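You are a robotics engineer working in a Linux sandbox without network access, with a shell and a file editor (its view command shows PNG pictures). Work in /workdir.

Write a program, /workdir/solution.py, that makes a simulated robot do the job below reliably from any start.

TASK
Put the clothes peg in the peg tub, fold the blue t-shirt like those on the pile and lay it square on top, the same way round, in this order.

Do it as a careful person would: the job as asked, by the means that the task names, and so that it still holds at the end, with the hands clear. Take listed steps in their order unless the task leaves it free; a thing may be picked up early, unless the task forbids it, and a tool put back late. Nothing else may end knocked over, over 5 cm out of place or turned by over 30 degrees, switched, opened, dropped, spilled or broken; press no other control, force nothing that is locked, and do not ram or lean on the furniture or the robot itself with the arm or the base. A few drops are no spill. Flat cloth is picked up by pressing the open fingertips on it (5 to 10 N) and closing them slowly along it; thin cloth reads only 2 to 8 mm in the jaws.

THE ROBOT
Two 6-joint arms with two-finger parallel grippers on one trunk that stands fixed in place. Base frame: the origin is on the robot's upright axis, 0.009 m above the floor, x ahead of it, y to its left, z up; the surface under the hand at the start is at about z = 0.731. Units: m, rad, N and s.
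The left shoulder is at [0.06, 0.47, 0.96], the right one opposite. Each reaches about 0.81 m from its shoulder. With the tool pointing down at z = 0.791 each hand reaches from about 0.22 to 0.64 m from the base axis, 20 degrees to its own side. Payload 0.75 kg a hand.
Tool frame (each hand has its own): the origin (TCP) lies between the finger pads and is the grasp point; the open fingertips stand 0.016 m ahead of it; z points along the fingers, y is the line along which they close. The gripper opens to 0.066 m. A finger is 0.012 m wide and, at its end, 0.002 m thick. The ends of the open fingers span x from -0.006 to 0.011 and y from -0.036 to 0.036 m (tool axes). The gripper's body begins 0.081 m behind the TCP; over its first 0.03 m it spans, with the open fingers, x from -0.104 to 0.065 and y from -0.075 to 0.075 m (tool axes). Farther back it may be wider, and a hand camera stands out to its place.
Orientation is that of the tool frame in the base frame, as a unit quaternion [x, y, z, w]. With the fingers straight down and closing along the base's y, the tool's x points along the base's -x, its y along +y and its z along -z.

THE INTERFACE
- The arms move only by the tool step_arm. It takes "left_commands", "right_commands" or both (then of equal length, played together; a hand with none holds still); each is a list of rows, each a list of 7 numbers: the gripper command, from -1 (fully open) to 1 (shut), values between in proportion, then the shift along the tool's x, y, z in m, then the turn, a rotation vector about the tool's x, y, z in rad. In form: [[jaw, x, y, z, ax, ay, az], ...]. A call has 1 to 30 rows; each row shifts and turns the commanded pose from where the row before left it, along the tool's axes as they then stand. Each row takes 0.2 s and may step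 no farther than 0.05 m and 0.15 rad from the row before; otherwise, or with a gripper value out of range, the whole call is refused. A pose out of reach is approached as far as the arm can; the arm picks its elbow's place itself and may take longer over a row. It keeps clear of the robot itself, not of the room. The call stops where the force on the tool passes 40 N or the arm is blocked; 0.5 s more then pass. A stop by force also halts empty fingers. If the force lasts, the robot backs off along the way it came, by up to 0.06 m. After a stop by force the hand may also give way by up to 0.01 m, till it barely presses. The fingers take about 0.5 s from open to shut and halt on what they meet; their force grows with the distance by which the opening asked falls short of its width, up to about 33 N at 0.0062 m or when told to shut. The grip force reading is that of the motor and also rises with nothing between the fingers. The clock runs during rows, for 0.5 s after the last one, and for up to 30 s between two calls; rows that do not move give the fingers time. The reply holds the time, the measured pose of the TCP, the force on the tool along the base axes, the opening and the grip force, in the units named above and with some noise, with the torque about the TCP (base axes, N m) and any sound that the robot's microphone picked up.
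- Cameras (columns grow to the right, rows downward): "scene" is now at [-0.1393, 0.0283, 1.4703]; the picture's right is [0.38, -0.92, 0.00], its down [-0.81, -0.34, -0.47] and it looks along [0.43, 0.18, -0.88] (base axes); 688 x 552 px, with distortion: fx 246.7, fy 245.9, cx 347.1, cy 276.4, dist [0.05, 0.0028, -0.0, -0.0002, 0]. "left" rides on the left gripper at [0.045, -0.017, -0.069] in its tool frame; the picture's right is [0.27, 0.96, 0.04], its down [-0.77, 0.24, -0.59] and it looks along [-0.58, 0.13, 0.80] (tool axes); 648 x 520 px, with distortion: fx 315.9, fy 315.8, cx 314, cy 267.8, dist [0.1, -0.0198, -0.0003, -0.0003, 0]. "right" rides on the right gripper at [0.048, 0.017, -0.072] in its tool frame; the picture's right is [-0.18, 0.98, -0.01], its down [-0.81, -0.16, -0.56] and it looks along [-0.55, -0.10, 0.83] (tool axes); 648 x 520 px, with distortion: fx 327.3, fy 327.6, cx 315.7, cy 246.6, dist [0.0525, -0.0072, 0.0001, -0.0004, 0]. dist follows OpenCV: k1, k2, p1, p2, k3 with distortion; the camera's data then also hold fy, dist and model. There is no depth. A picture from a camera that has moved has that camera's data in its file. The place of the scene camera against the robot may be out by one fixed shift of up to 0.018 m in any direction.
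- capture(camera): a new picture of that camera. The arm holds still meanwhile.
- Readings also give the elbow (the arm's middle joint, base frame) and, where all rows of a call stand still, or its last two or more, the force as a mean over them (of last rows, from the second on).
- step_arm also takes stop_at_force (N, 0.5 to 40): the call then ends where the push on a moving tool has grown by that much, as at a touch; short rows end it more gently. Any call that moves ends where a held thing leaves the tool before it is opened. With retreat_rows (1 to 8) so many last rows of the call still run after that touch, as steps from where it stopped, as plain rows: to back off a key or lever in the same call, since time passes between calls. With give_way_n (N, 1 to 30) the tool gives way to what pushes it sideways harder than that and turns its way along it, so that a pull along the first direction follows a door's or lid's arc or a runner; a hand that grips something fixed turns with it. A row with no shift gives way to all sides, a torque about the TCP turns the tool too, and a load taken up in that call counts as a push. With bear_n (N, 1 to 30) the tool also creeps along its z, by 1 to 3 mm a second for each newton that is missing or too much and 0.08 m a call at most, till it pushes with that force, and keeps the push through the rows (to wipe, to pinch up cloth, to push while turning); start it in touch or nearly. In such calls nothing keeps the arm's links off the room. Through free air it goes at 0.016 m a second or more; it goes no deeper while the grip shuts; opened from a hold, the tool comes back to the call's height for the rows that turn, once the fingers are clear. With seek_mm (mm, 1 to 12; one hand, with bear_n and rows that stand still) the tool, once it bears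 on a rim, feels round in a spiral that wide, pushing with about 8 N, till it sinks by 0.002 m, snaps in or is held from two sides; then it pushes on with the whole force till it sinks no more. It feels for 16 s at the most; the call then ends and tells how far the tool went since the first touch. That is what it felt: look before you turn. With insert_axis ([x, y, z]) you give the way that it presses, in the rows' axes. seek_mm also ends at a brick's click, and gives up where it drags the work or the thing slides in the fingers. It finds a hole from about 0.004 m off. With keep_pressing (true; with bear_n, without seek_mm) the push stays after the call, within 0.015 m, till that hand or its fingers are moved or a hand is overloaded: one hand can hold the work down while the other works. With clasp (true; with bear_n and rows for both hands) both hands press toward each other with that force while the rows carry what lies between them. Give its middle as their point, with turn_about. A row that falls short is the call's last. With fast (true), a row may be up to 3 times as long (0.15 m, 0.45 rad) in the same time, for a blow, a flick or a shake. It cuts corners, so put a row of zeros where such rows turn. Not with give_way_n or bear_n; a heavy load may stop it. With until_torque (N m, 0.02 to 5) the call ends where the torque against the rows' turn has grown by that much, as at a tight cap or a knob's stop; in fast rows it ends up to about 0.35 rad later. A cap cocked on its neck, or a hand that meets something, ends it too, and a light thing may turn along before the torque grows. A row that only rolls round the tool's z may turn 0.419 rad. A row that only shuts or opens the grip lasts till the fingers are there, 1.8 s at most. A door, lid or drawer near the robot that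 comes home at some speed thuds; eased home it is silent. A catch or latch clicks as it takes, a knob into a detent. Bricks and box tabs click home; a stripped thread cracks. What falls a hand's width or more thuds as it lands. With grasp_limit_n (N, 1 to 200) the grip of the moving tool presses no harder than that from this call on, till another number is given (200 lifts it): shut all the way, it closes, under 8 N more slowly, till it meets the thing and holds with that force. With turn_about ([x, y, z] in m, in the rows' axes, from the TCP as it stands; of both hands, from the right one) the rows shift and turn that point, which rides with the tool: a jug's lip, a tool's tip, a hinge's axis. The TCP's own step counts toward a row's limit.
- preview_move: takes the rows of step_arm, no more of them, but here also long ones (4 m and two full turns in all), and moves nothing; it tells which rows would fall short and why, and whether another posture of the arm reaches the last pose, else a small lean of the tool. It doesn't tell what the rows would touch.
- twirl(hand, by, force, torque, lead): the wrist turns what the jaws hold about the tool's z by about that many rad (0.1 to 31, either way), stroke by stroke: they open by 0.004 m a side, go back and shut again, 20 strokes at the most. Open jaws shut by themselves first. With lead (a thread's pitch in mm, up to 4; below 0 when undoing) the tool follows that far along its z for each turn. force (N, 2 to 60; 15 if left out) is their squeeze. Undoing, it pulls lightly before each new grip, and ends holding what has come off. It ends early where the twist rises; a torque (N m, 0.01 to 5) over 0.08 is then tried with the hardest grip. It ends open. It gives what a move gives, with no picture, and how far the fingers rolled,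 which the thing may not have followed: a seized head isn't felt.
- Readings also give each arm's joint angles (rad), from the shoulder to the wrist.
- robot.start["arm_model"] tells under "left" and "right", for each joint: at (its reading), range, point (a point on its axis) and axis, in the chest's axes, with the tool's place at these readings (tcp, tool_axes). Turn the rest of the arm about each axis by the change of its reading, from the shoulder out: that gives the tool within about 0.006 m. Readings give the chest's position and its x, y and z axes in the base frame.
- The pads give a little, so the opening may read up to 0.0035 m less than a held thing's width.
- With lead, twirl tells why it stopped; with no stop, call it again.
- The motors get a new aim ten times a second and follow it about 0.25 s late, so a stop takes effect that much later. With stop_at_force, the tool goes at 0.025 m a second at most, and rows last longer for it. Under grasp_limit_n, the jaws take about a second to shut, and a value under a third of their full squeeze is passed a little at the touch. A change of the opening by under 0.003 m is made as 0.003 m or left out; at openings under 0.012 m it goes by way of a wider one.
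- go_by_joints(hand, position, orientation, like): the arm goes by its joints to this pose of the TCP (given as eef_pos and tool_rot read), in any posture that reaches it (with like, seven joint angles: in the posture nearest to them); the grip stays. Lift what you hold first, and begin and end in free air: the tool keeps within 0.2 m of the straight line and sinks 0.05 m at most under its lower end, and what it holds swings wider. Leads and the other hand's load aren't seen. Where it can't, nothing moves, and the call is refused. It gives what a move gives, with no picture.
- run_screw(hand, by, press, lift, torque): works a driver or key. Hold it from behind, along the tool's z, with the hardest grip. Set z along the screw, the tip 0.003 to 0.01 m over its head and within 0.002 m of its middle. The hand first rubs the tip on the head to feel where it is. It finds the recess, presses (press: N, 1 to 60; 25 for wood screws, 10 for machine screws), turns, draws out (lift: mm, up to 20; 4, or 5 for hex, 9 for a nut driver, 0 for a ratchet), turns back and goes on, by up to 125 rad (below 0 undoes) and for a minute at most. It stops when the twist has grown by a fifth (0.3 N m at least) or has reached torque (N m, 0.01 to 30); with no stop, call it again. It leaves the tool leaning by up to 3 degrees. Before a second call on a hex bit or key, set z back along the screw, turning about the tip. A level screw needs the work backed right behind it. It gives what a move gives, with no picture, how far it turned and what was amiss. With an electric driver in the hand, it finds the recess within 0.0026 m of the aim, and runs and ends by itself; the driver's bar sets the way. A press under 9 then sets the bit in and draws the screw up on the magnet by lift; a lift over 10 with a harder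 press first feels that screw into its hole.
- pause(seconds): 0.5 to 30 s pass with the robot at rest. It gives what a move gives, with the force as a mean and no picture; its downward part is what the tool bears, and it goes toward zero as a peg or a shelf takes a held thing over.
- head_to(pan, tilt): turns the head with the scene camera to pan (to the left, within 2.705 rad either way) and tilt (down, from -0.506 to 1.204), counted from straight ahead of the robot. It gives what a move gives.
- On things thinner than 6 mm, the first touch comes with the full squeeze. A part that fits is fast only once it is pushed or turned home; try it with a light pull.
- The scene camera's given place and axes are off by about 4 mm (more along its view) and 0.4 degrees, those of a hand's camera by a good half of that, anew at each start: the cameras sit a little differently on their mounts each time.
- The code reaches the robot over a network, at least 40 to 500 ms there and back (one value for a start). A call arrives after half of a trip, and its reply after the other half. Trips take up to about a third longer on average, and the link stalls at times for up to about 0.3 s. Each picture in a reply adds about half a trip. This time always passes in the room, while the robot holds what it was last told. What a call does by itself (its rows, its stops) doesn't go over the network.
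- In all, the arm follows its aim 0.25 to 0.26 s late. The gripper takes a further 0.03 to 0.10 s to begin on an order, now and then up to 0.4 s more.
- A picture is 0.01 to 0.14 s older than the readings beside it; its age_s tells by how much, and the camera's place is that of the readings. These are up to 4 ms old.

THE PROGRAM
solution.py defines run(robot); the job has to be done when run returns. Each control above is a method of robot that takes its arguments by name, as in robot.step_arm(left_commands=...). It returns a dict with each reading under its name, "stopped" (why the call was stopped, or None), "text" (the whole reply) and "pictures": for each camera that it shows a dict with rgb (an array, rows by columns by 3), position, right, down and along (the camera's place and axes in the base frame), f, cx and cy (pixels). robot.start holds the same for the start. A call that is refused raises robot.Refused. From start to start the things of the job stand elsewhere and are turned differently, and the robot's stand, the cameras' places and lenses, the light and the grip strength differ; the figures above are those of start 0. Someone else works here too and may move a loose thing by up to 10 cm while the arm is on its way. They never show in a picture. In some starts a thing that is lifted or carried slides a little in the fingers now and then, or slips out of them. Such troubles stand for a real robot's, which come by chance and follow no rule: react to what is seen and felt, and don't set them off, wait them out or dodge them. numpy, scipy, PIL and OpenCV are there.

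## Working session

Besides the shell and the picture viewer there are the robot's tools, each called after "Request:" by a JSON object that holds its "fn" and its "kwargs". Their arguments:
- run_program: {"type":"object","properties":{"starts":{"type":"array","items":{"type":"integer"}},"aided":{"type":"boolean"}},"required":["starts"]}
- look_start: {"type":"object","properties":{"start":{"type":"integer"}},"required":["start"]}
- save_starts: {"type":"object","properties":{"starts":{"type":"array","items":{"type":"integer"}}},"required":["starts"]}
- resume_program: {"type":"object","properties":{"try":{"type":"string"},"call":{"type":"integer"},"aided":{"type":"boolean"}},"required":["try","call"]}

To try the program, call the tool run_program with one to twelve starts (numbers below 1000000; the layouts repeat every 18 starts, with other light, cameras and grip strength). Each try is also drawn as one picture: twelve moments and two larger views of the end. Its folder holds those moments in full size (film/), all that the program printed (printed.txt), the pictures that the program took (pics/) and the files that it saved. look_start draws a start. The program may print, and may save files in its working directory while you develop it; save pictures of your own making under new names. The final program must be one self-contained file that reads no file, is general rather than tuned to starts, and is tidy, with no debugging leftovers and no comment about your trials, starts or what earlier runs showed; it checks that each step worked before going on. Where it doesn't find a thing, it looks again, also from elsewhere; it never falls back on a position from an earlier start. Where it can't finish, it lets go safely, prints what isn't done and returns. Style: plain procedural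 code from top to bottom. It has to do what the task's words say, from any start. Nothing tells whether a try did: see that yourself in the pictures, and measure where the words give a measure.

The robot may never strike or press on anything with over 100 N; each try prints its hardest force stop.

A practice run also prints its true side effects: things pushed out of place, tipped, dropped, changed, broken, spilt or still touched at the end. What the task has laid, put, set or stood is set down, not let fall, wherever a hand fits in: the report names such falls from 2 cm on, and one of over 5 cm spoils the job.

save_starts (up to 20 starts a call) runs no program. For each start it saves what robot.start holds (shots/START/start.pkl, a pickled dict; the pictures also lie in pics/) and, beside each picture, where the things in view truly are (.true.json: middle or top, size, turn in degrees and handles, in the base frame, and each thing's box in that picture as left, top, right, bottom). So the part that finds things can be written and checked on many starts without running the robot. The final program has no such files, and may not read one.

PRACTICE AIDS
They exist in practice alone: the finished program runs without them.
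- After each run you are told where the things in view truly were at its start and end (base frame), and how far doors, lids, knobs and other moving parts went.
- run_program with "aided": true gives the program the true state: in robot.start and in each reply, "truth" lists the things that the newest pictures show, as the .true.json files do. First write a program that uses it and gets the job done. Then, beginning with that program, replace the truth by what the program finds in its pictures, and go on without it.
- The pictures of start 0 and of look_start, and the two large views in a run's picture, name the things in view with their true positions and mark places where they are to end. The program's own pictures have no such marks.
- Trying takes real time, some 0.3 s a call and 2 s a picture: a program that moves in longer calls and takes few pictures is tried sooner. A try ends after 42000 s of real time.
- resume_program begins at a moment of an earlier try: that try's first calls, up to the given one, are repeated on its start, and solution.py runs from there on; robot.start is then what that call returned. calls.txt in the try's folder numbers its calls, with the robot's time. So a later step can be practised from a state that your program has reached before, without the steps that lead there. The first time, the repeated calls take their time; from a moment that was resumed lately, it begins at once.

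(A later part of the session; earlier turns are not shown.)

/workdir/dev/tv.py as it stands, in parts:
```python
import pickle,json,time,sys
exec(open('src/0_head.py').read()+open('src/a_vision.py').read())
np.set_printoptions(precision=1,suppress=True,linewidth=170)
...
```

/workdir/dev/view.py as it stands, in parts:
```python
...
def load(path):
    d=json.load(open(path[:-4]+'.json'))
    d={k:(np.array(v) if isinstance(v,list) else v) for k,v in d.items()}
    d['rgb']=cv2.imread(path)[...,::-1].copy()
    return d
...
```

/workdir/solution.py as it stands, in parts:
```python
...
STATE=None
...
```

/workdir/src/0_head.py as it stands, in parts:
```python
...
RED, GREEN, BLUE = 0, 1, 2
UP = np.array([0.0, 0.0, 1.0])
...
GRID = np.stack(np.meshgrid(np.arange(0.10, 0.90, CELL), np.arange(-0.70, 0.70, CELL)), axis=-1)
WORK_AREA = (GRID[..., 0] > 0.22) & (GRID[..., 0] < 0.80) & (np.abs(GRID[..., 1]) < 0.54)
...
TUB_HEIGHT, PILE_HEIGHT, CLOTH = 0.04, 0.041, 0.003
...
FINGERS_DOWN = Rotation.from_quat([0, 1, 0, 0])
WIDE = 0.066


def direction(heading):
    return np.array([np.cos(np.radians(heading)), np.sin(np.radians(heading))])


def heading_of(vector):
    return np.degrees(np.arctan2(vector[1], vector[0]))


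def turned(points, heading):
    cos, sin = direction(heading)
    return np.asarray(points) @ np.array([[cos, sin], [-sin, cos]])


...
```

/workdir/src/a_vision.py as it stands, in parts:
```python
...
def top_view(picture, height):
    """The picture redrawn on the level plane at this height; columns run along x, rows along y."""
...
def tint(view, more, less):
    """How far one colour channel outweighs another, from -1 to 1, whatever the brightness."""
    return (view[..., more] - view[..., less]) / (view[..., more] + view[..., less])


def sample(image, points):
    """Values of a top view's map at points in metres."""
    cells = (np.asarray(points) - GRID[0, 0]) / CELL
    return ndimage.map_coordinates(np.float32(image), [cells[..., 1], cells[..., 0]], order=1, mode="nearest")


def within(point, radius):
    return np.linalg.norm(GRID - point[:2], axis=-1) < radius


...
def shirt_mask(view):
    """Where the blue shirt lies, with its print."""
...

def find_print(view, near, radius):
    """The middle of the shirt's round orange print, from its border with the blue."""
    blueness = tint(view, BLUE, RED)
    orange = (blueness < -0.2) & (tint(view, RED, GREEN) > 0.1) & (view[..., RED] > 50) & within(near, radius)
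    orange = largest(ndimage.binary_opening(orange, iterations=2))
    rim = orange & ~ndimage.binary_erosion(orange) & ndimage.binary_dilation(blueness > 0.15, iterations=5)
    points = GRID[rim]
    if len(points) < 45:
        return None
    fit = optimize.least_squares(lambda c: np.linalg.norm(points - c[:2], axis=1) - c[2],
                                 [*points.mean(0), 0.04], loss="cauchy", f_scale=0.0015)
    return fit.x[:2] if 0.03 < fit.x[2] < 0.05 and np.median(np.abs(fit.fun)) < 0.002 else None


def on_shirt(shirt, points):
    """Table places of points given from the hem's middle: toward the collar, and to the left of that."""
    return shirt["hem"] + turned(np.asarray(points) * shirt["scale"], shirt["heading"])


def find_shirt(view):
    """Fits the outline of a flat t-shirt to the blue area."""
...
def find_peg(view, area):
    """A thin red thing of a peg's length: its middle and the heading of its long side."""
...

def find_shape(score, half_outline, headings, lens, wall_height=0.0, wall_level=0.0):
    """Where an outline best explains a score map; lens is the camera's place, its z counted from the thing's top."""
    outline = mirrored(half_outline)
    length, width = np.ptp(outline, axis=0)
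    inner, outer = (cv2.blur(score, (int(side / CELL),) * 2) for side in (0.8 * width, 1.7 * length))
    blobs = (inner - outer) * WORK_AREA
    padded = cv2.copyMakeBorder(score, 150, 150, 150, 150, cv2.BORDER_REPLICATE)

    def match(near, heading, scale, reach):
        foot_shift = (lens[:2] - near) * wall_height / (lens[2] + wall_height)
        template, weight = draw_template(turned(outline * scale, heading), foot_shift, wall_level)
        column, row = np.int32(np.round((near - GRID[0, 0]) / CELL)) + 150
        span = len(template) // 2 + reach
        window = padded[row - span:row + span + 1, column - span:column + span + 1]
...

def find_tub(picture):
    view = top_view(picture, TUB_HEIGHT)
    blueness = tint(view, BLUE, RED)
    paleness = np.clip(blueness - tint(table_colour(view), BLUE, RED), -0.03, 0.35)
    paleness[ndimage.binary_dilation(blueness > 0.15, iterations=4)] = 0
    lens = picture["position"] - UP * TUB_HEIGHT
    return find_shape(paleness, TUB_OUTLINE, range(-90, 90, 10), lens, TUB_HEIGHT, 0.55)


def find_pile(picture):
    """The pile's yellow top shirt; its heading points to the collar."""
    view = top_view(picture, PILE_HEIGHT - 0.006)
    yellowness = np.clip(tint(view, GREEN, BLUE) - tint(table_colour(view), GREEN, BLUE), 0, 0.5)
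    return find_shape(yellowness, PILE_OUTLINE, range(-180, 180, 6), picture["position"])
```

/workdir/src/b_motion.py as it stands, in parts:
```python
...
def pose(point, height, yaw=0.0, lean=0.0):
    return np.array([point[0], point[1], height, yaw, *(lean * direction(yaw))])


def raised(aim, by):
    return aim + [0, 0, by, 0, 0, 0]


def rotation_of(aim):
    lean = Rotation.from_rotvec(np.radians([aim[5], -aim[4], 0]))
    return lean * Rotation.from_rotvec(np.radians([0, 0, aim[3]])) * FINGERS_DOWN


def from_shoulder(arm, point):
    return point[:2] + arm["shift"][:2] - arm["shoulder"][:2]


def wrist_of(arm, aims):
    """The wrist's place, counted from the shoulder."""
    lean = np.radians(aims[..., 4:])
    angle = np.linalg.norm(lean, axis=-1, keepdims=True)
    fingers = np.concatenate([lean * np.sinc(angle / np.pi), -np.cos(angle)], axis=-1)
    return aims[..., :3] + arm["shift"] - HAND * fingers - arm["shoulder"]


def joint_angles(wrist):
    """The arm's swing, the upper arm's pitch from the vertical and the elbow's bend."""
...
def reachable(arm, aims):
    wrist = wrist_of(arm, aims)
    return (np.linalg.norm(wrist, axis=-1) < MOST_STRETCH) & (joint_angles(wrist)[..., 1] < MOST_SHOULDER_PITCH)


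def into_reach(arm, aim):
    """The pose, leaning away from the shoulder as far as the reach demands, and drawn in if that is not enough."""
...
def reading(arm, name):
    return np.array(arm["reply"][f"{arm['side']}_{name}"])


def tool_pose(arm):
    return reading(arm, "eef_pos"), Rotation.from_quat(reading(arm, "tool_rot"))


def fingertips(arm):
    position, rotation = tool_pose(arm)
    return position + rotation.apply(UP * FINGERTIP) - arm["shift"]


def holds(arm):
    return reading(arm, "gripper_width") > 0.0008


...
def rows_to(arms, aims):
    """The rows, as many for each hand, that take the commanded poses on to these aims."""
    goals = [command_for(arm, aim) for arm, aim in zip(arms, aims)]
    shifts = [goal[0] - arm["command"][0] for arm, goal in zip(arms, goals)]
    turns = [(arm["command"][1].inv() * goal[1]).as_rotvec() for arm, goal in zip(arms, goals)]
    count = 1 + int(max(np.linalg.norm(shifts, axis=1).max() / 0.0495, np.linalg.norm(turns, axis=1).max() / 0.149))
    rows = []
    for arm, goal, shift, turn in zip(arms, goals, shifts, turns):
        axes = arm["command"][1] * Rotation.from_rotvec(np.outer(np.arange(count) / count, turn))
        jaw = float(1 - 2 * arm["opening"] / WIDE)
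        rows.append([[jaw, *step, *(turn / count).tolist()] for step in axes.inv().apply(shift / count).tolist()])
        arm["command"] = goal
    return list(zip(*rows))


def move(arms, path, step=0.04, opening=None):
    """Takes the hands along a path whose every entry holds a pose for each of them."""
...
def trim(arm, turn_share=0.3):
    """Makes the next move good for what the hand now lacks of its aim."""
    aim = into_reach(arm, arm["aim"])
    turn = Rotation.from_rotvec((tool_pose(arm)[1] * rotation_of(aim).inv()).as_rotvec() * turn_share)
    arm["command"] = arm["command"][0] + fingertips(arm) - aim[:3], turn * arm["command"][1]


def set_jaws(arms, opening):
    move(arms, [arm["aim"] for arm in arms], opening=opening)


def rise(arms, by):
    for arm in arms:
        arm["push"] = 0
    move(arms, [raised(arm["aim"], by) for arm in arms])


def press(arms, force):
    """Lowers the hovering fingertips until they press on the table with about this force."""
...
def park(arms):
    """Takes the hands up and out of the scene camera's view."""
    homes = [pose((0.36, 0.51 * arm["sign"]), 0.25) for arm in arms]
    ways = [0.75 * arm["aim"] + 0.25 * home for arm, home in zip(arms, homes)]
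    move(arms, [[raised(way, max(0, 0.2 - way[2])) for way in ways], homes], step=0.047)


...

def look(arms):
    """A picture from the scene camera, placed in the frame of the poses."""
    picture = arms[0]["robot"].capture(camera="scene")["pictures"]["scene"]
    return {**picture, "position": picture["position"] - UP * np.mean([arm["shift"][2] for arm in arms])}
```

View /workdir/dev/t.png

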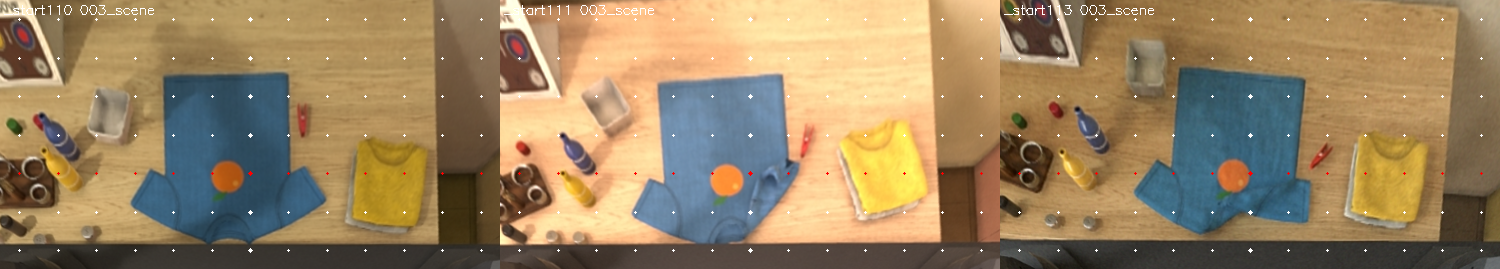

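```bash
cd /workdir && python3 - <<'E'
s=open('src/b_motion.py').read()
s=s[:s.index("def look(arms)")]+'''def look(arms):
    """A picture from the scene camera, placed in the frame of the poses."""
    picture = arms[0]["robot"].capture(camera="scene")["pictures"]["scene"]
    return {**picture, "position": picture["position"] - UP * arms[1]["shift"]}


'''
open('src/b_motion.py','w').write(s)
E
cat > src/c_peg.py <<'E'
def seek(arms, name, finder):
    """What the finder makes of a scene picture; it looks again from other sides where that is nothing."""
    found = finder(look(arms))
    for pan, tilt in ((0.35, 1.1), (-0.35, 0.8)):
        if found is None:
            log("    ! looking again for", name)  #DBG
            park(arms)
            arms[0]["robot"].head_to(pan=pan, tilt=tilt)
            found = finder(look(arms))
            arms[0]["robot"].head_to(**HEAD_POSE)
    if found is None:
        raise RuntimeError(f"the {name} was not found")
    return found


def calibrate(arm, arms):
    """Ties the hand's readings to the table by a touch, and to the scene camera by the shirt's print."""
    for _ in range(3):
        scene = look(arms)
        view = top_view(scene, CLOTH)
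        mask = shirt_mask(view)
        if mask is None:
            mask = seek(arms, "blue t-shirt", lambda picture: shirt_mask(top_view(picture, CLOTH)))
        spot = find_print(view, mask)
        hover = pose(GRID[mask].mean(0) if spot is None else spot, 0.028, -50 * arm["sign"], 10)
        move([arm], [raised(hover, 0.1), hover], opening=WIDE)
        close_up = capture(arm)
        press([arm], 6)
        error = UP * (fingertips(arm) - 0.002)
        arm["shift"], arm["aim"] = arm["shift"] + error, raised(arm["aim"], -error[2])
        rise([arm], 0.08)
        area = within(hover, 0.08)
        by_scene = find_print(top_view(scene, CLOTH + error[2] * (arm is arms[1])), area)
        by_hand = find_print(top_view(close_up, CLOTH + error[2]), area)
        log("cal", arm["side"], arm["shift"][2].round(4), by_scene, by_hand)  #DBG
        if by_scene is not None and by_hand is not None and np.linalg.norm(by_hand - by_scene) < 0.035:
            arm["shift"][:2] += by_hand - by_scene
            arm["aim"] = arm["aim"] - [*(by_hand - by_scene), 0, 0, 0, 0]
            return
        park([arm])


# ---------------------------------------------------------------- the peg

def peg_pose(arm, middle, heading, height):
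    """A pose across the peg, leaning along it no more than the reach demands."""
    bearing = heading_of(from_shoulder(arm, middle))
    yaw = bearing + (heading - bearing + 90) % 180 - 90
    options = np.array([pose(middle, height, yaw, lean) for lean in range(36)])
    return options[np.argmax(reachable(arm, options))]


def pick_peg(arm, peg, ground):
    """Takes the peg from a surface of this height, by the hand's own camera; tells whether it is held."""
    move([arm], peg_pose(arm, peg["middle"], peg["heading"], 0.11), opening=WIDE)
    for _ in range(4):
        hover = peg_pose(arm, peg["middle"], peg["heading"], 0.045)
        move([arm], hover)
        peg = find_peg(top_view(capture(arm), ground + 0.012), within(hover, 0.14))
        log("peg", arm["side"], hover.round(3), peg)  #DBG
        if peg is None:
            break
        if np.linalg.norm(peg["middle"] - hover[:2]) < 0.012:
            trim(arm)
            grasp = peg_pose(arm, peg["middle"], peg["heading"], ground + PEG_GRIP_HEIGHT)
            move([arm], [raised(grasp, 0.025), grasp], step=0.015, opening=0.05)
            set_jaws([arm], 0)
            show("peg", [arm])  #DBG
            break
    rise([arm], 0.07)
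    show("peg up", [arm])  #DBG
    return 0.006 < reading(arm, "gripper_width") < 0.035


def hand_over_peg(arm, spot):
    """Sets the peg down crosswise at a spot that both hands reach."""
    aim = pose(spot, CLOTH + PEG_GRIP_HEIGHT, -90 * arm["sign"], np.linalg.norm(arm["aim"][4:]))
    move([arm], [raised(aim, 0.07), raised(aim, 0.02), aim])
    set_jaws([arm], 0.04)
    rise([arm], 0.05)


def lower_into_tub(arm, tub):
    """Lays the held peg on the floor of the tub, by the hand's own camera; tells whether it was let go there."""
    height = 0.15
    for _ in range(4):
        aim = peg_pose(arm, tub["middle"], tub["heading"], PEG_GRIP_HEIGHT + 0.004)
        hover = peg_pose(arm, aim[:2] - 0.045 * direction(aim[3]), aim[3], TUB_HEIGHT + 0.06)
        move([arm], [raised(hover, height - hover[2]), hover])
        height, tub = hover[2], find_tub(capture(arm), within(aim, 0.12))
        log("tub", aim.round(3), tub)  #DBG
        tub = tub or {"middle": aim[:2], "heading": aim[3]}  #DBG
        if tub is None or not holds(arm):
            return False
        if np.linalg.norm(tub["middle"] - aim[:2]) < 0.02:
            break
    aim = peg_pose(arm, tub["middle"], tub["heading"], aim[2])
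    move([arm], [raised(aim, 0.08), raised(aim, TUB_HEIGHT + 0.012)])
    trim(arm)
    free = reading(arm, "ft_force")[2]
    move([arm], raised(aim, TUB_HEIGHT - 0.016), step=0.01)
    show("rim", [arm], free)  #DBG
    if reading(arm, "ft_force")[2] - free > 4:
        rise([arm], 0.1)
        return False
    move([arm], aim, step=0.012)
    show("in tub", [arm])  #DBG
    set_jaws([arm], reading(arm, "gripper_width") + 0.014)
    rise([arm], 0.09)
    return True


def put_peg_in_tub(arms):
    left, right = arms
    for _ in range(7):
        tub = seek(arms, "peg tub", find_tub)
        if not holds_peg(left):
            picture = look(arms)
            peg = find_peg(top_view(picture, 0.012), WORK_AREA & ~within(tub["middle"], 0.06))
            if peg is None:
                peg = seek(arms, "clothes peg", lambda picture: find_peg(top_view(picture, 0.012), WORK_AREA))
            cloth = shirt_mask(top_view(picture, CLOTH))
            arm = left if np.linalg.norm(from_shoulder(left, peg["middle"])) < 0.66 else right
            if not pick_peg(arm, peg, 0 if cloth is None else CLOTH * sample(cloth, [peg["middle"]])[0]):
                park([arm])
                continue
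            if arm is right:
                hand_over_peg(right, HAND_OVER_SPOT)
                park([right])
                continue
        inside = lower_into_tub(left, tub) and find_peg(top_view(capture(left), 0.015), within(left["aim"], 0.04))
        log("inside", inside)  #DBG
        park([left])
        if inside:
            return
    raise RuntimeError("the peg could not be put in the tub")


def holds_peg(arm):
    return arm["opening"] == 0 and holds(arm)


E
cat > src/d_fold.py <<'E'
# ---------------------------------------------------------------- the shirt

def clear_of_stand(arm, aim):
    """Whether the gripper's body keeps off the robot's own stand."""
    body = aim[:3] + arm["shift"] + rotation_of(aim).apply(GRIPPER_BODY)
    return np.maximum(body[:, 0] - 0.17, body[:, 2] - 0.835).min() > 0.02


def wrist_bend(arm, aim):
    swing, pitch, bend = joint_angles(wrist_of(arm, aim))
    forearm = np.append(np.sin(pitch + bend) * direction(np.degrees(swing)), np.cos(pitch + bend))
    return np.degrees(np.arccos(np.clip(forearm @ rotation_of(aim).apply(UP), -1, 1)))


def level_pose(arm, point, yaw, most_lean=45):
    """The reachable pose nearest to this yaw in which both open fingertips touch the table."""
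    options = sorted((abs(twist) + 0.3 * abs(lean), twist, lean)
                     for twist in range(-60, 61, 5) for lean in range(-35, most_lean + 1, 5))
    for _, twist, lean in options:
        aim = pose(point, 0, yaw + twist, lean)
        if reachable(arm, aim) and clear_of_stand(arm, aim) and wrist_bend(arm, aim) > 14:
            log("pose", arm["side"], point.round(3), round(yaw), twist, lean)  #DBG
            return aim
    raise RuntimeError("the t-shirt lies out of reach")


def pinch(arms, aims, opening, force=9.0):
    """Presses the open fingertips on the cloth and closes them, trying again where they stay empty."""
    move(arms, [[raised(aim, height) for aim in aims] for height in (0.08, 0.03)], opening=opening)
    todo = list(zip(arms, aims))
    for roll in (3, -3, 0, None):
        hands = [arm for arm, _ in todo]
        press(hands, force)
        set_jaws(hands, 0)
        show("close", hands)  #DBG
        for arm in hands:
            arm["push"] = 0
        move(hands, [raised(aim, 0.02) for _, aim in todo], step=0.01)
        show("raise", hands)  #DBG
        todo = [(arm, aim) for arm, aim in todo if not holds(arm)]
        if not todo:
            return
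        if roll is not None:
            force += 1.5
            move([arm for arm, _ in todo], [aim + pose((0, 0), 0.03, aim[3] + 90, roll) * [1, 1, 1, 0, 1, 1]
                                            for _, aim in todo], step=0.005, opening=opening)
    raise RuntimeError("the cloth could not be pinched up")


def carry(arms, path, step=0.035):
    move(arms, path, step=step)
    show("carry", arms)  #DBG
    if not all(holds(arm) for arm in arms):
        raise RuntimeError("the t-shirt slipped out of a hand")


def let_go(arms):
    set_jaws(arms, 0.03)
    rise(arms, 0.07)


def slide_hem_into_reach(right, shirt):
    """Draws the hem toward the right hand with the fingertips resting on the cloth."""
    excess = np.linalg.norm(from_shoulder(right, on_shirt(shirt, HEM_GRIP))) - 0.655
    spot = on_shirt(shirt, (0.1, 0.125))
    aim = level_pose(right, spot, heading_of(from_shoulder(right, spot)))
    move([right], [raised(aim, 0.1), raised(aim, 0.03)], opening=0.045)
    press([right], 5)
    move([right], right["aim"] - [0, 1.6 * excess, 0, 0, 0, 0], step=0.015)
    show("slid", [right])  #DBG
    rise([right], 0.06)
    park([right])


def fold_sides_under(arms, shirt):
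    """Hangs the shirt from one fold line, turns it round and lays it to and fro, so both sides end underneath."""
    left, right = arms
    at_shoulder, at_hem = on_shirt(shirt, [SHOULDER_GRIP, HEM_GRIP])
    heading = heading_of(at_hem - at_shoulder)
    grips = [level_pose(left, at_shoulder, heading), level_pose(right, at_hem, heading, 35) + [0, 0, 0, 180, 0, 0]]
    twists = [grip[3] - heading for grip in grips]
    half = np.linalg.norm(at_hem - at_shoulder) / 2 + 0.002

    def line(x, y, height, turn):
        return [pose((x, y) + end * half * direction(turn), height, turn + twist) for end, twist in zip((-1, 1), twists)]

    move(arms, [pose((0.33, 0.15), 0.2), pose((0.5, -0.25), 0.2, 130)])
    pinch(arms, grips, 0.045)
    x, y = (at_shoulder + at_hem) / 2
    carry(arms, [line(x, y, 0.05, heading), line(x, y - 0.02, 0.2, heading), line(0.44, -0.04, 0.39, 0),
                 line(0.44, -0.03, 0.4, -30), line(0.44, 0, 0.4, -60), line(0.44, 0, 0.4, -90)])
    x, y = 0.25 + half, STRIP_EDGE
    carry(arms, [line(0.44, 0.02, 0.4, -120), line(x, 0.08, 0.4, -150), line(x, y, 0.38, -180)])
    carry(arms, [line(x, y - back, height, -180) for back, height in SIDE_FOLD_PATH[:3]], 0.025)
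    carry(arms, [line(x, y - back, height, -180) for back, height in SIDE_FOLD_PATH[3:]], 0.025)
    let_go(arms)
    move(arms, [pose((0.5, 0.25), 0.2, -100), pose((0.33, -0.1), 0.2)])
    park(arms)


def push_pile(right, pile, goal, lean):
    """Slides the pile toward a place with two fingertips against the side of its lowest shirt."""
    way = goal - pile["middle"]
    inward = pile["heading"] + 90 * np.sign(turned(way, -pile["heading"])[1])
    slant = np.clip((heading_of(way) - inward + 180) % 360 - 180, -28, 28)
    course = direction(inward + slant)
    contact = pile["middle"] - course * 0.0945 / np.cos(np.radians(slant))
    begin, end = (pose(point, 0.013, inward, lean) for point in (contact - 0.04 * course, contact + way @ course * course))
    move([right], [raised(begin, 0.16), raised(begin, 0.03)], opening=WIDE)
    trim(right)
    move([right], [begin, end], step=0.02)
    show("pushed", [right])  #DBG
    away = end - [*(0.03 * direction(inward)), 0, 0, 0, 0]
    move([right], [away, raised(away, 0.13)])
    park([right])


def find_strip(picture):
    """The shirt with its sides folded under: its heading, its ends and its side edges along its length."""
    mask = shirt_mask(top_view(picture, 2 * CLOTH))
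    if mask is None:
        return None
    heading = (heading_of(np.linalg.eigh(np.cov(GRID[mask].T))[1][:, 1]) + 90) % 180 - 90
    points = turned(GRID[mask], -heading)
    hem, collar = np.percentile(points[:, 0], [0.2, 99.8])
    stations = np.linspace(hem + 0.03, collar - 0.045, 9)
    edges = np.array([np.percentile(points[np.abs(points[:, 0] - at) < 0.012, 1], [0.5, 99.5]) for at in stations])
    return {"heading": heading, "hem": hem, "collar": collar, "stations": stations, "edges": edges}


def fold_onto_pile(arms, strip, pile):
    """Lifts the strip by its middle so that it folds in half, and lays it on the pile from the collar end."""
    fold = strip["collar"] - COLLAR_HALF
    sides = [np.interp(fold, strip["stations"], edge) for edge in strip["edges"].T]
    middle, half = turned([fold, np.mean(sides)], strip["heading"]), np.ptp(sides) / 2 - INSET

    def pair(point, height, heading, lean=LEAN):
        return [pose(point + turned([0, side * half], heading), height, heading - 90 * side, lean) for side in (1, -1)]

    def over_pile(along, height):
        return pair(pile["middle"] + along * direction(pile["heading"]), PILE_HEIGHT + height, pile["heading"])

    move(arms, pair(middle, 0.17, strip["heading"]) + np.outer([1, -1], [0, 0.08, 0, 0, 0, 0]))
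    pinch(arms, pair(middle, 0, strip["heading"]), OPENING, FORCE)
    half += STRETCH
    carry(arms, [pair(middle, 0.32, strip["heading"])], 0.03)
    peek(arms)  #DBG
    carry(arms, [over_pile(0.11, 0.27)], 0.03)
    carry(arms, [over_pile(along, height) for along, height in HALF_FOLD_PATH], 0.02)
    let_go(arms)
    park(arms)


def fold_shirt(arms):
    left, right = arms
    for _ in range(3):
        shirt = seek(arms, "blue t-shirt", lambda picture: find_shirt(top_view(picture, CLOTH)))
        reach = np.linalg.norm(from_shoulder(right, on_shirt(shirt, HEM_GRIP)))
        log("shirt", shirt["hem"].round(3), *(round(shirt[k], 2) for k in ("heading", "scale", "match")), "reach", reach.round(3))  #DBG
        if reach < 0.685:
            break
        slide_hem_into_reach(right, shirt)
    fold_sides_under(arms, shirt)
    home = seek(arms, "pile", find_pile)
    push_pile(right, home, PILE_WORK_SPOT, 25)
    mark(arms, "strip", home)  #DBG
    lay_on_pile(arms, home)


def lay_on_pile(arms, home):
    left, right = arms
    pile = seek(arms, "pile", find_pile)
    strip = seek(arms, "blue t-shirt", find_strip)
    log("pile", pile["middle"].round(3), pile["heading"], "home", home["middle"].round(3), home["heading"])  #DBG
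    log("strip", round(strip["heading"]), mm([strip["hem"], strip["collar"]]), "w", mm(np.diff(strip["edges"]).ravel()), "mid", mm(strip["edges"].mean(1)))  #DBG
    fold_onto_pile(arms, strip, pile)
    verdict(arms)  #DBG
    mark(arms, "laid", (home, pile))  #DBG
    push_pile(right, pile, home["middle"], 8)


def run(robot):
    arms = [new_arm(robot, "left"), new_arm(robot, "right")]
    try:
        robot.head_to(**HEAD_POSE)
        park(arms)
        for arm in arms[::-1]:
            calibrate(arm, arms)
            park([arm])
        put_peg_in_tub(arms)
        mark(arms, "peg", None)  #DBG
        fold_shirt(arms)
    except RuntimeError as trouble:
        print("Not done:", trouble)
        log("FAILED", trouble)  #DBG
E
python3 - <<'E'
s=open('src/0_head.py').read()
s=s.replace('''WIDE = 0.066
''','''WIDE = 0.066
GRIPPER_BODY = np.array([[x, side * y, z] for x, y in ((0.065, 0.075), (-0.03, 0.075), (-0.104, 0.03))
                         for side in (1, -1) for z in (-0.097, -0.136)])
HEAD_POSE = {"pan": 0.0, "tilt": 0.95}

PEG_GRIP_HEIGHT = 0.005
HAND_OVER_SPOT = np.array([0.47, 0.03])
SHOULDER_GRIP, HEM_GRIP = (0.405, 0.095), (0.04, 0.095)
STRIP_EDGE = 0.165
SIDE_FOLD_PATH = ((0.02, 0.33), (0.17, 0.155), (0.2, 0.145), (0.11, 0.13), (0.04, 0.07), (0, 0.02))
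PILE_WORK_SPOT = np.array([0.375, -0.16])
COLLAR_HALF = 0.235
HALF_FOLD_PATH = ((0.105, 0.23), (0.055, 0.195), (-0.015, 0.14), (-0.07, 0.075), (-0.097, 0.028))
INSET, LEAN, OPENING, FORCE, STRETCH = 0.028, 30, 0.06, 11, 0.002
''')
open('src/0_head.py','w').write(s)
s=open('src/a_vision.py').read()
s=s.replace("def find_print(view, near, radius)","def find_print(view, area)").replace("& within(near, radius)\n","& area\n")
s=s.replace("def find_shape(score, half_outline","def find_shape(score, area, half_outline").replace("(inner - outer) * WORK_AREA","(inner - outer) * area")
s=s.replace("def find_tub(picture)","def find_tub(picture, area=WORK_AREA)").replace("find_shape(paleness,","find_shape(paleness, area,").replace("find_shape(yellowness,","find_shape(yellowness, WORK_AREA,")
open('src/a_vision.py','w').write(s)
E
cat > src/z_debug.py <<'E'


import os, pickle, time, traceback
START = int(os.getcwd().split('start')[-1]); DBG = {'calls': 0}
mm = lambda a: np.round(np.array(a, float) * 1000).astype(int).tolist()
def log(*a):
    with open('log.txt', 'a') as f, np.printoptions(precision=3, suppress=True): print(*a, file=f)
def show(tag, arms, *extra):
    for a in arms:
        aim = into_reach(a, a['aim'])
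        log('%3d %-6s t%3.0f %s' % (DBG['calls'], tag, a['reply']['time_s'], a['side'][0]), mm(fingertips(a)), 'e', mm(fingertips(a) - a['aim'][:3]), 'ln%.0f' % np.linalg.norm(aim[4:]), 'Fz', reading(a, 'ft_force')[2], 'mx%.2f' % tool_pose(a)[1].inv().apply(reading(a, 'moment'))[0], 'w %.1f' % (1000 * reading(a, 'gripper_width')), *extra)
def note(arms, r):
    for l in r['text'].split('\n'):
        if not l.startswith(('left_', 'right_', 'chest', 'head', 'time_s', 'left joints', 'right joints', 'stops so far')):
            log('    !', DBG['calls'], l.replace('out of reach, approached as far as the arm can', 'short')); show('!', arms)
def mark(arms, name, data):
    pickle.dump((DBG['last_move'], [{k: v for k, v in a.items() if k not in ('robot', 'reply')} for a in arms], data), open(name + '.pkl', 'wb'))
    log('mark', name, DBG['last_move'], 't', arms[0]['reply']['time_s'], 'wall', round(time.time() - DBG['t0']))
    if name == globals().get('STOP'): raise SystemExit
def peek(arms):
    look(arms)
def verdict(arms):
    look(arms); T = DBG.get('truth', {}); t, p = T.get('blue t-shirt'), T.get('folded yellow t-shirt')
    if t and p:
        f = lambda q: mm(turned(np.array(q)[..., :2] - p['centre'][:2], -p['yaw'] - 90))
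        log('TRUE corners', f(t['corners']), 'neck', f(t['neck']), 'own', f(t['own_corners']), 'top', mm(t['top_z'] - p['foot_top_z'][1]))
class Spy:
    def __init__(s, r): s.r, s.start, s.Refused = r, r.start, r.Refused
    def __getattr__(s, n):
        def f(**k):
            r = getattr(s.r, n)(**k); DBG['calls'] += 1
            if n == 'step_arm': DBG['last_move'] = DBG['calls']
            if n == 'capture':
                DBG.setdefault('truth', {}).update({t['name']: t for t in r.get('truth', []) if 'centre' in t})
                DBG.setdefault('pics', {})[DBG['calls']] = (k['camera'], [a['shift'].copy() for a in DBG['arms']], [a['aim'].copy() for a in DBG['arms']], r.get('truth'))
                pickle.dump(DBG['pics'], open('pics.pkl', 'wb'))
            return r
        return f
real_run, real_new_arm = run, new_arm
def new_arm(robot, side):
    DBG.setdefault('arms', []).append(real_new_arm(robot, side)); return DBG['arms'][-1]
def run(robot):
    DBG['t0'] = time.time(); robot = Spy(robot)
    globals().update(VARIANTS.get(START, {})); log('variant', VARIANTS.get(START))
    try:
        if STATE:
            DBG['calls'], arms, data = pickle.loads(STATE); DBG['arms'] = arms
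            for a in arms: a.update(robot=robot, reply=robot.start)
            resumed(arms, data)
        else:
            real_run(robot)
    except SystemExit: pass
    except Exception: log('CRASH', traceback.format_exc()[-700:])
    log('end wall', round(time.time() - DBG['t0']))
    if globals().get('TURN_AWAY', True):
        robot.capture(camera='scene'); robot.head_to(pan=2.5, tilt=0); robot.capture(camera='scene')
E
cat > dev/b.py <<'E'
"""b.py [final] | [exp.py [RUNDIR MARK]] : src/* -> solution.py"""
import sys,glob,re,pickle
a=sys.argv[1:]; s=''.join(open(f).read() for f in sorted(glob.glob('/workdir/src/[0a-y]_*.py')))
if a==['final']:
    s=''.join(l for l in s.splitlines(True) if '#DBG' not in l)
else:
    st=open(f'{a[1]}/{a[2]}.pkl','rb').read() if len(a)>2 else None
    if st: print('resume at call',pickle.loads(st)[0])
    s+=open('/workdir/src/z_debug.py').read()+'\nVARIANTS={}\nSTATE=%r\n'%st+(open(a[0]).read() if a else '')
open('/workdir/solution.py','w').write(s); compile(s,'solution.py','exec')
E
cat > dev/dry.py <<'E'
"""dry run of solution.py against a kinematic stub: dry.py RUNDIR (uses that run's first standard scene picture for every camera; strip picture after the side fold)"""
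import sys,os,glob,pickle,json,numpy as np,importlib.util
from scipy.spatial.transform import Rotation as Rot
sys.path.insert(0,'/workdir/dev'); from view import load
run=sys.argv[1].rstrip('/'); s=int(run.split('start')[-1]); d=pickle.load(open(f'/workdir/shots/{s%18}/start.pkl','rb'))
pics=[load(sorted(glob.glob(run+'/pics/*scene.png'))[1]),load('/workdir/runs/015_start42/pics/031_scene.png'),load('/workdir/runs/015_start61/pics/047_scene.png')]
class R:
    start=d; k=0
    class Refused(Exception): pass
    def __init__(s): s.r=dict(d); s.r['text']='time_s'
    def step_arm(s,**k):
        s.r=dict(s.r); assert len({len(k[h]) for h in k if 'commands' in h})==1
        json.dumps(k)
        for h,a in zip(('left','right'),m.DBG['arms']):
            rows=k.get(h+'_commands')
            if not rows: continue
            assert len(rows)<=30
            for w in rows: assert np.linalg.norm(w[1:4])<=.05 and np.linalg.norm(w[4:])<=.15 and abs(w[0])<=1
            aim=m.into_reach(a,a['last']); Q=m.rotation_of(aim); p=aim[:3]+a['shift']-Q.apply([0,0,.016])
            if h=='left' and aim[3]<-170: s.k=1
            if h=='left' and aim[1]<-.05 and -120<aim[3]<-60 and aim[2]<.1 and s.k==1: s.k=2
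            s.r.update({h+'_eef_pos':p.tolist(),h+'_tool_rot':Q.as_quat().tolist(),h+'_ft_force':[0,0,14 if a['push'] and aim[2]<.004 else 0],h+'_gripper_width':max(.007,(1-w[0])*.033)})
        s.r['time_s']+=.2*len(next(iter(k.values())))+.5
        return s.r
    def capture(s,camera): return {'pictures':{camera:pics[s.k]}}
    def head_to(s,**k): return s.r
    def pause(s,**k): return s.r
os.makedirs(f'/tmp/dry_start{s}',exist_ok=True); os.chdir(f'/tmp/dry_start{s}'); open('log.txt','w')
sp=importlib.util.spec_from_file_location('sol','/workdir/solution.py'); m=importlib.util.module_from_spec(sp); sp.loader.exec_module(m)
cf=m.command_for
def spy(a,aim):
    a['last']=aim; roll=m.heading_of(m.from_shoulder(a,aim))-aim[3]
    if abs(roll)>172: m.log('    ! roll',a['side'],aim)
    return cf(a,aim)
m.command_for=spy
m.run(R()); print(''.join(l[:170] for l in open('log.txt') if len(sys.argv)>2 or not l[:4].strip().isdigit()))
E
python3 dev/b.py && time python3 dev/dry.py runs/019_start110; grep -h '"model"' shots/*/pics/000_{scene,left,right}.json | grep -o '"model": "[a-z]*"' | sort | uniq -c
```

```text
Not done: the peg could not be put in the tub
variant None
cal right 0.74 [0.386 0.058] [0.386 0.058]
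cal left 0.74 [0.386 0.058] [0.386 0.058]
peg right [ 0.521 -0.134  0.045  3.448  0.     0.   ] {'middle': array([ 0.521, -0.134]), 'heading': np.float64(3.448144654551612)}
peg right [ 0.521 -0.134  0.045  3.448  0.     0.   ] {'middle': array([ 0.521, -0.134]), 'heading': np.float64(3.448144654551612)}
peg right [ 0.521 -0.134  0.045  3.448  0.     0.   ] {'middle': array([ 0.521, -0.134]), 'heading': np.float64(3.448144654551612)}
peg right [ 0.521 -0.134  0.045  3.448  0.     0.   ] {'middle': array([ 0.521, -0.134]), 'heading': np.float64(3.448144654551612)}
peg right [ 0.521 -0.134  0.045  3.448  0.     0.   ] {'middle': array([ 0.521, -0.134]), 'heading': np.float64(3.448144654551612)}
peg right [ 0.521 -0.134  0.045  3.448  0.     0.   ] {'middle': array([ 0.521, -0.134]), 'heading': np.float64(3.448144654551612)}
peg right [ 0.521 -0.134  0.045  3.448  0.     0.   ] {'middle': array([ 0.521, -0.134]), 'heading': np.float64(3.448144654551612)}
FAILED the peg could not be put in the tub
end wall 4

    240 "model": "radial"
real	0m4.674s
user	0m4.566s
sys	0m0.228s
```

```bash
cd /workdir && python3 - <<'E'
s=open('src/c_peg.py').read()
s=s.replace('''def hand_over_peg(arm, spot):
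    """Sets the peg down crosswise at a spot that both hands reach."""
''','''def hand_over_peg(arm, view):
    """Sets the peg down crosswise on a plain spot that both hands reach."""
    room = ndimage.distance_transform_edt(tint(view, BLUE, RED) > 0.12) + 1
    spot = GRID.reshape(-1, 2)[np.argmax(room * within(SHARED_SPOT, 0.06))]
''').replace("hand_over_peg(right, HAND_OVER_SPOT)","hand_over_peg(right, top_view(picture, CLOTH))")
s=s.replace('''    rise([arm], 0.09)
    return True''','''    rise([arm], 0.06)
    move([arm], raised(arm["aim"], 0.03), opening=WIDE)
    return True''')
open('src/c_peg.py','w').write(s)
s=open('src/0_head.py').read()
s=s.replace("HAND_OVER_SPOT = np.array([0.47, 0.03])","SHARED_SPOT = np.array([0.4, 0.0])")
open('src/0_head.py','w').write(s)
E
cat > /tmp/e.py <<'E'
def put_peg_in_tub(arms):
    print(lower_into_tub(arms[0], seek(arms,'t',find_tub))); park(arms)
E
python3 dev/b.py /tmp/e.py && for r in 110 122; do python3 dev/dry.py runs/019_start$r; done
```

```text
variant None
cal right 0.74 [0.386 0.058] [0.386 0.058]
cal left 0.74 [0.386 0.058] [0.386 0.058]
tub [  0.526   0.352   0.009 -12.      0.     -0.   ] {'match': 0.891056478023529, 'middle': array([0.526, 0.352]), 'heading': -12, 'scale': (1, 0.96)}
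CRASH 
    ~~~~~~~~^^^^^^^^^^^^^^^^^^^^^^^^^^^^^^^^^^^^^^^^^^^^^^
  File "/workdir/solution.py", line 411, in set_jaws
    move(arms, [arm["aim"] for arm in arms], opening=opening)
    ~~~~^^^^^^^^^^^^^^^^^^^^^^^^^^^^^^^^^^^^^^^^^^^^^^^^^^^^^
  File "/workdir/solution.py", line 387, in move
    reply = arms[0]["robot"].step_arm(**commands)
  File "/workdir/solution.py", line 825, in f
    r = getattr(s.r, n)(**k); DBG['calls'] += 1
  File "/workdir/dev/dry.py", line 18, in step_arm
    for w in rows: assert np.linalg.norm(w[1:4])<=.05 and np.linalg.norm(w[4:])<=.15 and abs(w[0])<=1
                          ^^^^^^^^^^^^^^^^^^^^^^^^^^^^^^^^^^^^^^^^^^^^^^^^^^^^^^^^^^^^^^^^^^^^^^^^^^^
AssertionError

end wall 1

variant None
cal right 0.74 [ 0.38  -0.043] [ 0.38  -0.043]
cal left 0.74 [ 0.38  -0.043] [ 0.38  -0.043]
tub [  0.544   0.264   0.009 -12.      0.     -0.   ] {'match': 0.8795175552368164, 'middle': array([0.544, 0.264]), 'heading': -12, 'scale': (0.96, 0.96)}
CRASH 
    ~~~~~~~~^^^^^^^^^^^^^^^^^^^^^^^^^^^^^^^^^^^^^^^^^^^^^^
  File "/workdir/solution.py", line 411, in set_jaws
    move(arms, [arm["aim"] for arm in arms], opening=opening)
    ~~~~^^^^^^^^^^^^^^^^^^^^^^^^^^^^^^^^^^^^^^^^^^^^^^^^^^^^^
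  File "/workdir/solution.py", line 387, in move
    reply = arms[0]["robot"].step_arm(**commands)
  File "/workdir/solution.py", line 825, in f
    r = getattr(s.r, n)(**k); DBG['calls'] += 1
  File "/workdir/dev/dry.py", line 18, in step_arm
    for w in rows: assert np.linalg.norm(w[1:4])<=.05 and np.linalg.norm(w[4:])<=.15 and abs(w[0])<=1
                          ^^^^^^^^^^^^^^^^^^^^^^^^^^^^^^^^^^^^^^^^^^^^^^^^^^^^^^^^^^^^^^^^^^^^^^^^^^^
AssertionError

end wall 1
```

```bash
cd /workdir && sed -i 's|jaw = float(1 - 2 \* arm\["opening"\] / WIDE)|jaw = float(np.clip(1 - 2 * arm["opening"] / WIDE, -1, 1))|' src/b_motion.py && python3 dev/b.py /tmp/e.py && for r in 110 122; do python3 dev/dry.py runs/019_start$r | tail -n +5; done
```

```text
cal left 0.74 [0.386 0.058] [0.386 0.058]
tub [  0.526   0.352   0.009 -12.      0.     -0.   ] {'match': 0.891056478023529, 'middle': array([0.526, 0.352]), 'heading': -12, 'scale': (1, 0.96)}
mark peg 28 t 32.7 wall 1
shirt [0.653 0.064] 181.4 0.98 0.98 reach 0.709
pose right [ 0.557 -0.061] 39 0 15
shirt [0.653 0.064] 181.4 0.98 0.98 reach 0.709
pose right [ 0.557 -0.061] 39 0 15
shirt [0.653 0.064] 181.4 0.98 0.98 reach 0.709
pose right [ 0.557 -0.061] 39 0 15
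pose left [ 0.257 -0.039] 1 0 0
FAILED the t-shirt lies out of reach
end wall 1

tub [  0.544   0.264   0.009 -12.      0.     -0.   ] {'match': 0.8795175552368164, 'middle': array([0.544, 0.264]), 'heading': -12, 'scale': (0.96, 0.96)}
mark peg 28 t 33.9 wall 1
shirt [ 0.647 -0.07 ] 174.59 0.99 0.77 reach 0.621
pose left [ 0.238 -0.126] -5 50 -25
pose right [ 0.599 -0.161] -5 0 15
mark strip 50 t 69.10000000000001 wall 2
pile [ 0.306 -0.414] -14 home [ 0.306 -0.414] -14
strip 11 [187, 652] w [310, 324, 420, 379, 376, 338, 339, 338, 240] mid [-180, -168, -107, -96, -113, -147, -162, -176, -140]
    ! drawn in left [   0.448   -0.256    0.312 -102.199   -6.323  -29.132]
    ! drawn in left [   0.451   -0.285    0.311 -104.      -7.258  -29.109]
    ! drawn in left [   0.451   -0.285    0.311 -104.      -7.258  -29.109]
    ! drawn in left [   0.451   -0.285    0.311 -104.      -7.258  -29.109]
    ! drawn in left [   0.45    -0.285    0.298 -104.      -7.258  -29.109]
    ! drawn in left [   0.448   -0.285    0.284 -104.      -7.258  -29.109]
    ! drawn in left [   0.447   -0.284    0.271 -104.      -7.258  -29.109]
    ! drawn in left [   0.434   -0.281    0.262 -104.      -7.258  -29.109]
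    ! drawn in left [   0.422   -0.278    0.254 -104.      -7.258  -29.109]
    ! drawn in left [   0.41    -0.275    0.245 -104.      -7.258  -29.109]
    ! drawn in left [   0.398   -0.272    0.236 -104.      -7.258  -29.109]
    ! drawn in left [   0.384   -0.269    0.225 -104.      -7.258  -29.109]
mark laid 66 t 108.20000000000003 wall 3
end wall 3
```

```bash
cd /workdir && python3 - <<'E'
s=open('src/d_fold.py').read()
old=s[s.index("def slide_hem_into_reach"):s.index("def fold_sides_under")]
new='''def handy_place(right, shirt):
    """The nearest place for the shirt in which both ends of its fold line are easy to reach."""
    at_shoulder = np.clip(on_shirt(shirt, SHOULDER_GRIP), (0.255, -0.06), (0.275, 0.0))
    for heading in np.arange(np.clip(shirt["heading"], 165, 185), 150, -0.5):
        placed = {**shirt, "heading": heading}
        placed["hem"] = shirt["hem"] + at_shoulder - on_shirt(placed, SHOULDER_GRIP)
        if np.linalg.norm(from_shoulder(right, on_shirt(placed, HEM_GRIP))) < 0.655:
            break
    return placed


def slide_shirt(arms, shirt, placed):
    """Slides the flat shirt to another place with the fingertips of both hands resting on it."""
    spots, goals = (on_shirt(where, SLIDE_SPOTS) for where in (shirt, placed))
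    aims = [level_pose(arm, spot, heading_of(from_shoulder(arm, spot))) for arm, spot in zip(arms, spots)]
    move(arms, [[raised(aim, height) for aim in aims] for height in (0.15, 0.03)], opening=0.05)
    press(arms, 5)
    turn = placed["heading"] - shirt["heading"]
    move(arms, [arm["aim"] + [*way, 0, turn, 0, 0] for arm, way in zip(arms, goals - spots)], step=0.015)
    show("slid", arms)  #DBG
    rise(arms, 0.08)
    park(arms)


'''
s=s.replace(old,new)
s=s.replace('''        if reach < 0.685:
            break
        slide_hem_into_reach(right, shirt)
''','''        placed = handy_place(right, shirt)
        off = np.linalg.norm(on_shirt(placed, SHOULDER_GRIP) - on_shirt(shirt, SHOULDER_GRIP))
        if (reach < 0.675 and off < 0.02) or _ == 2:
            break
        slide_shirt(arms, shirt, placed)
''')
open('src/d_fold.py','w').write(s)
s=open('src/0_head.py').read()
s=s.replace("STRIP_EDGE =","SLIDE_SPOTS = ((0.34, -0.09), (0.09, 0.12))\nSTRIP_EDGE =")
open('src/0_head.py','w').write(s)
E
python3 dev/b.py /tmp/e.py && python3 dev/dry.py runs/019_start122 | grep -v drawn | tail -n +6; python3 dev/b.py
```

```text
mark peg 28 t 33.9 wall 1
shirt [ 0.647 -0.07 ] 174.59 0.99 0.77 reach 0.621
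pose left [0.319 0.05 ] -58 0 0
pose right [ 0.547 -0.181] 31 0 0
shirt [ 0.647 -0.07 ] 174.59 0.99 0.77 reach 0.621
pose left [0.319 0.05 ] -58 0 0
pose right [ 0.547 -0.181] 31 0 0
shirt [ 0.647 -0.07 ] 174.59 0.99 0.77 reach 0.621
pose left [ 0.238 -0.126] -5 50 -25
pose right [ 0.599 -0.161] -5 0 15
mark strip 66 t 92.10000000000005 wall 3
pile [ 0.306 -0.414] -14 home [ 0.306 -0.414] -14
strip 11 [187, 652] w [310, 324, 420, 379, 376, 338, 339, 338, 240] mid [-180, -168, -107, -96, -113, -147, -162, -176, -140]
mark laid 82 t 131.20000000000007 wall 4
end wall 4
```

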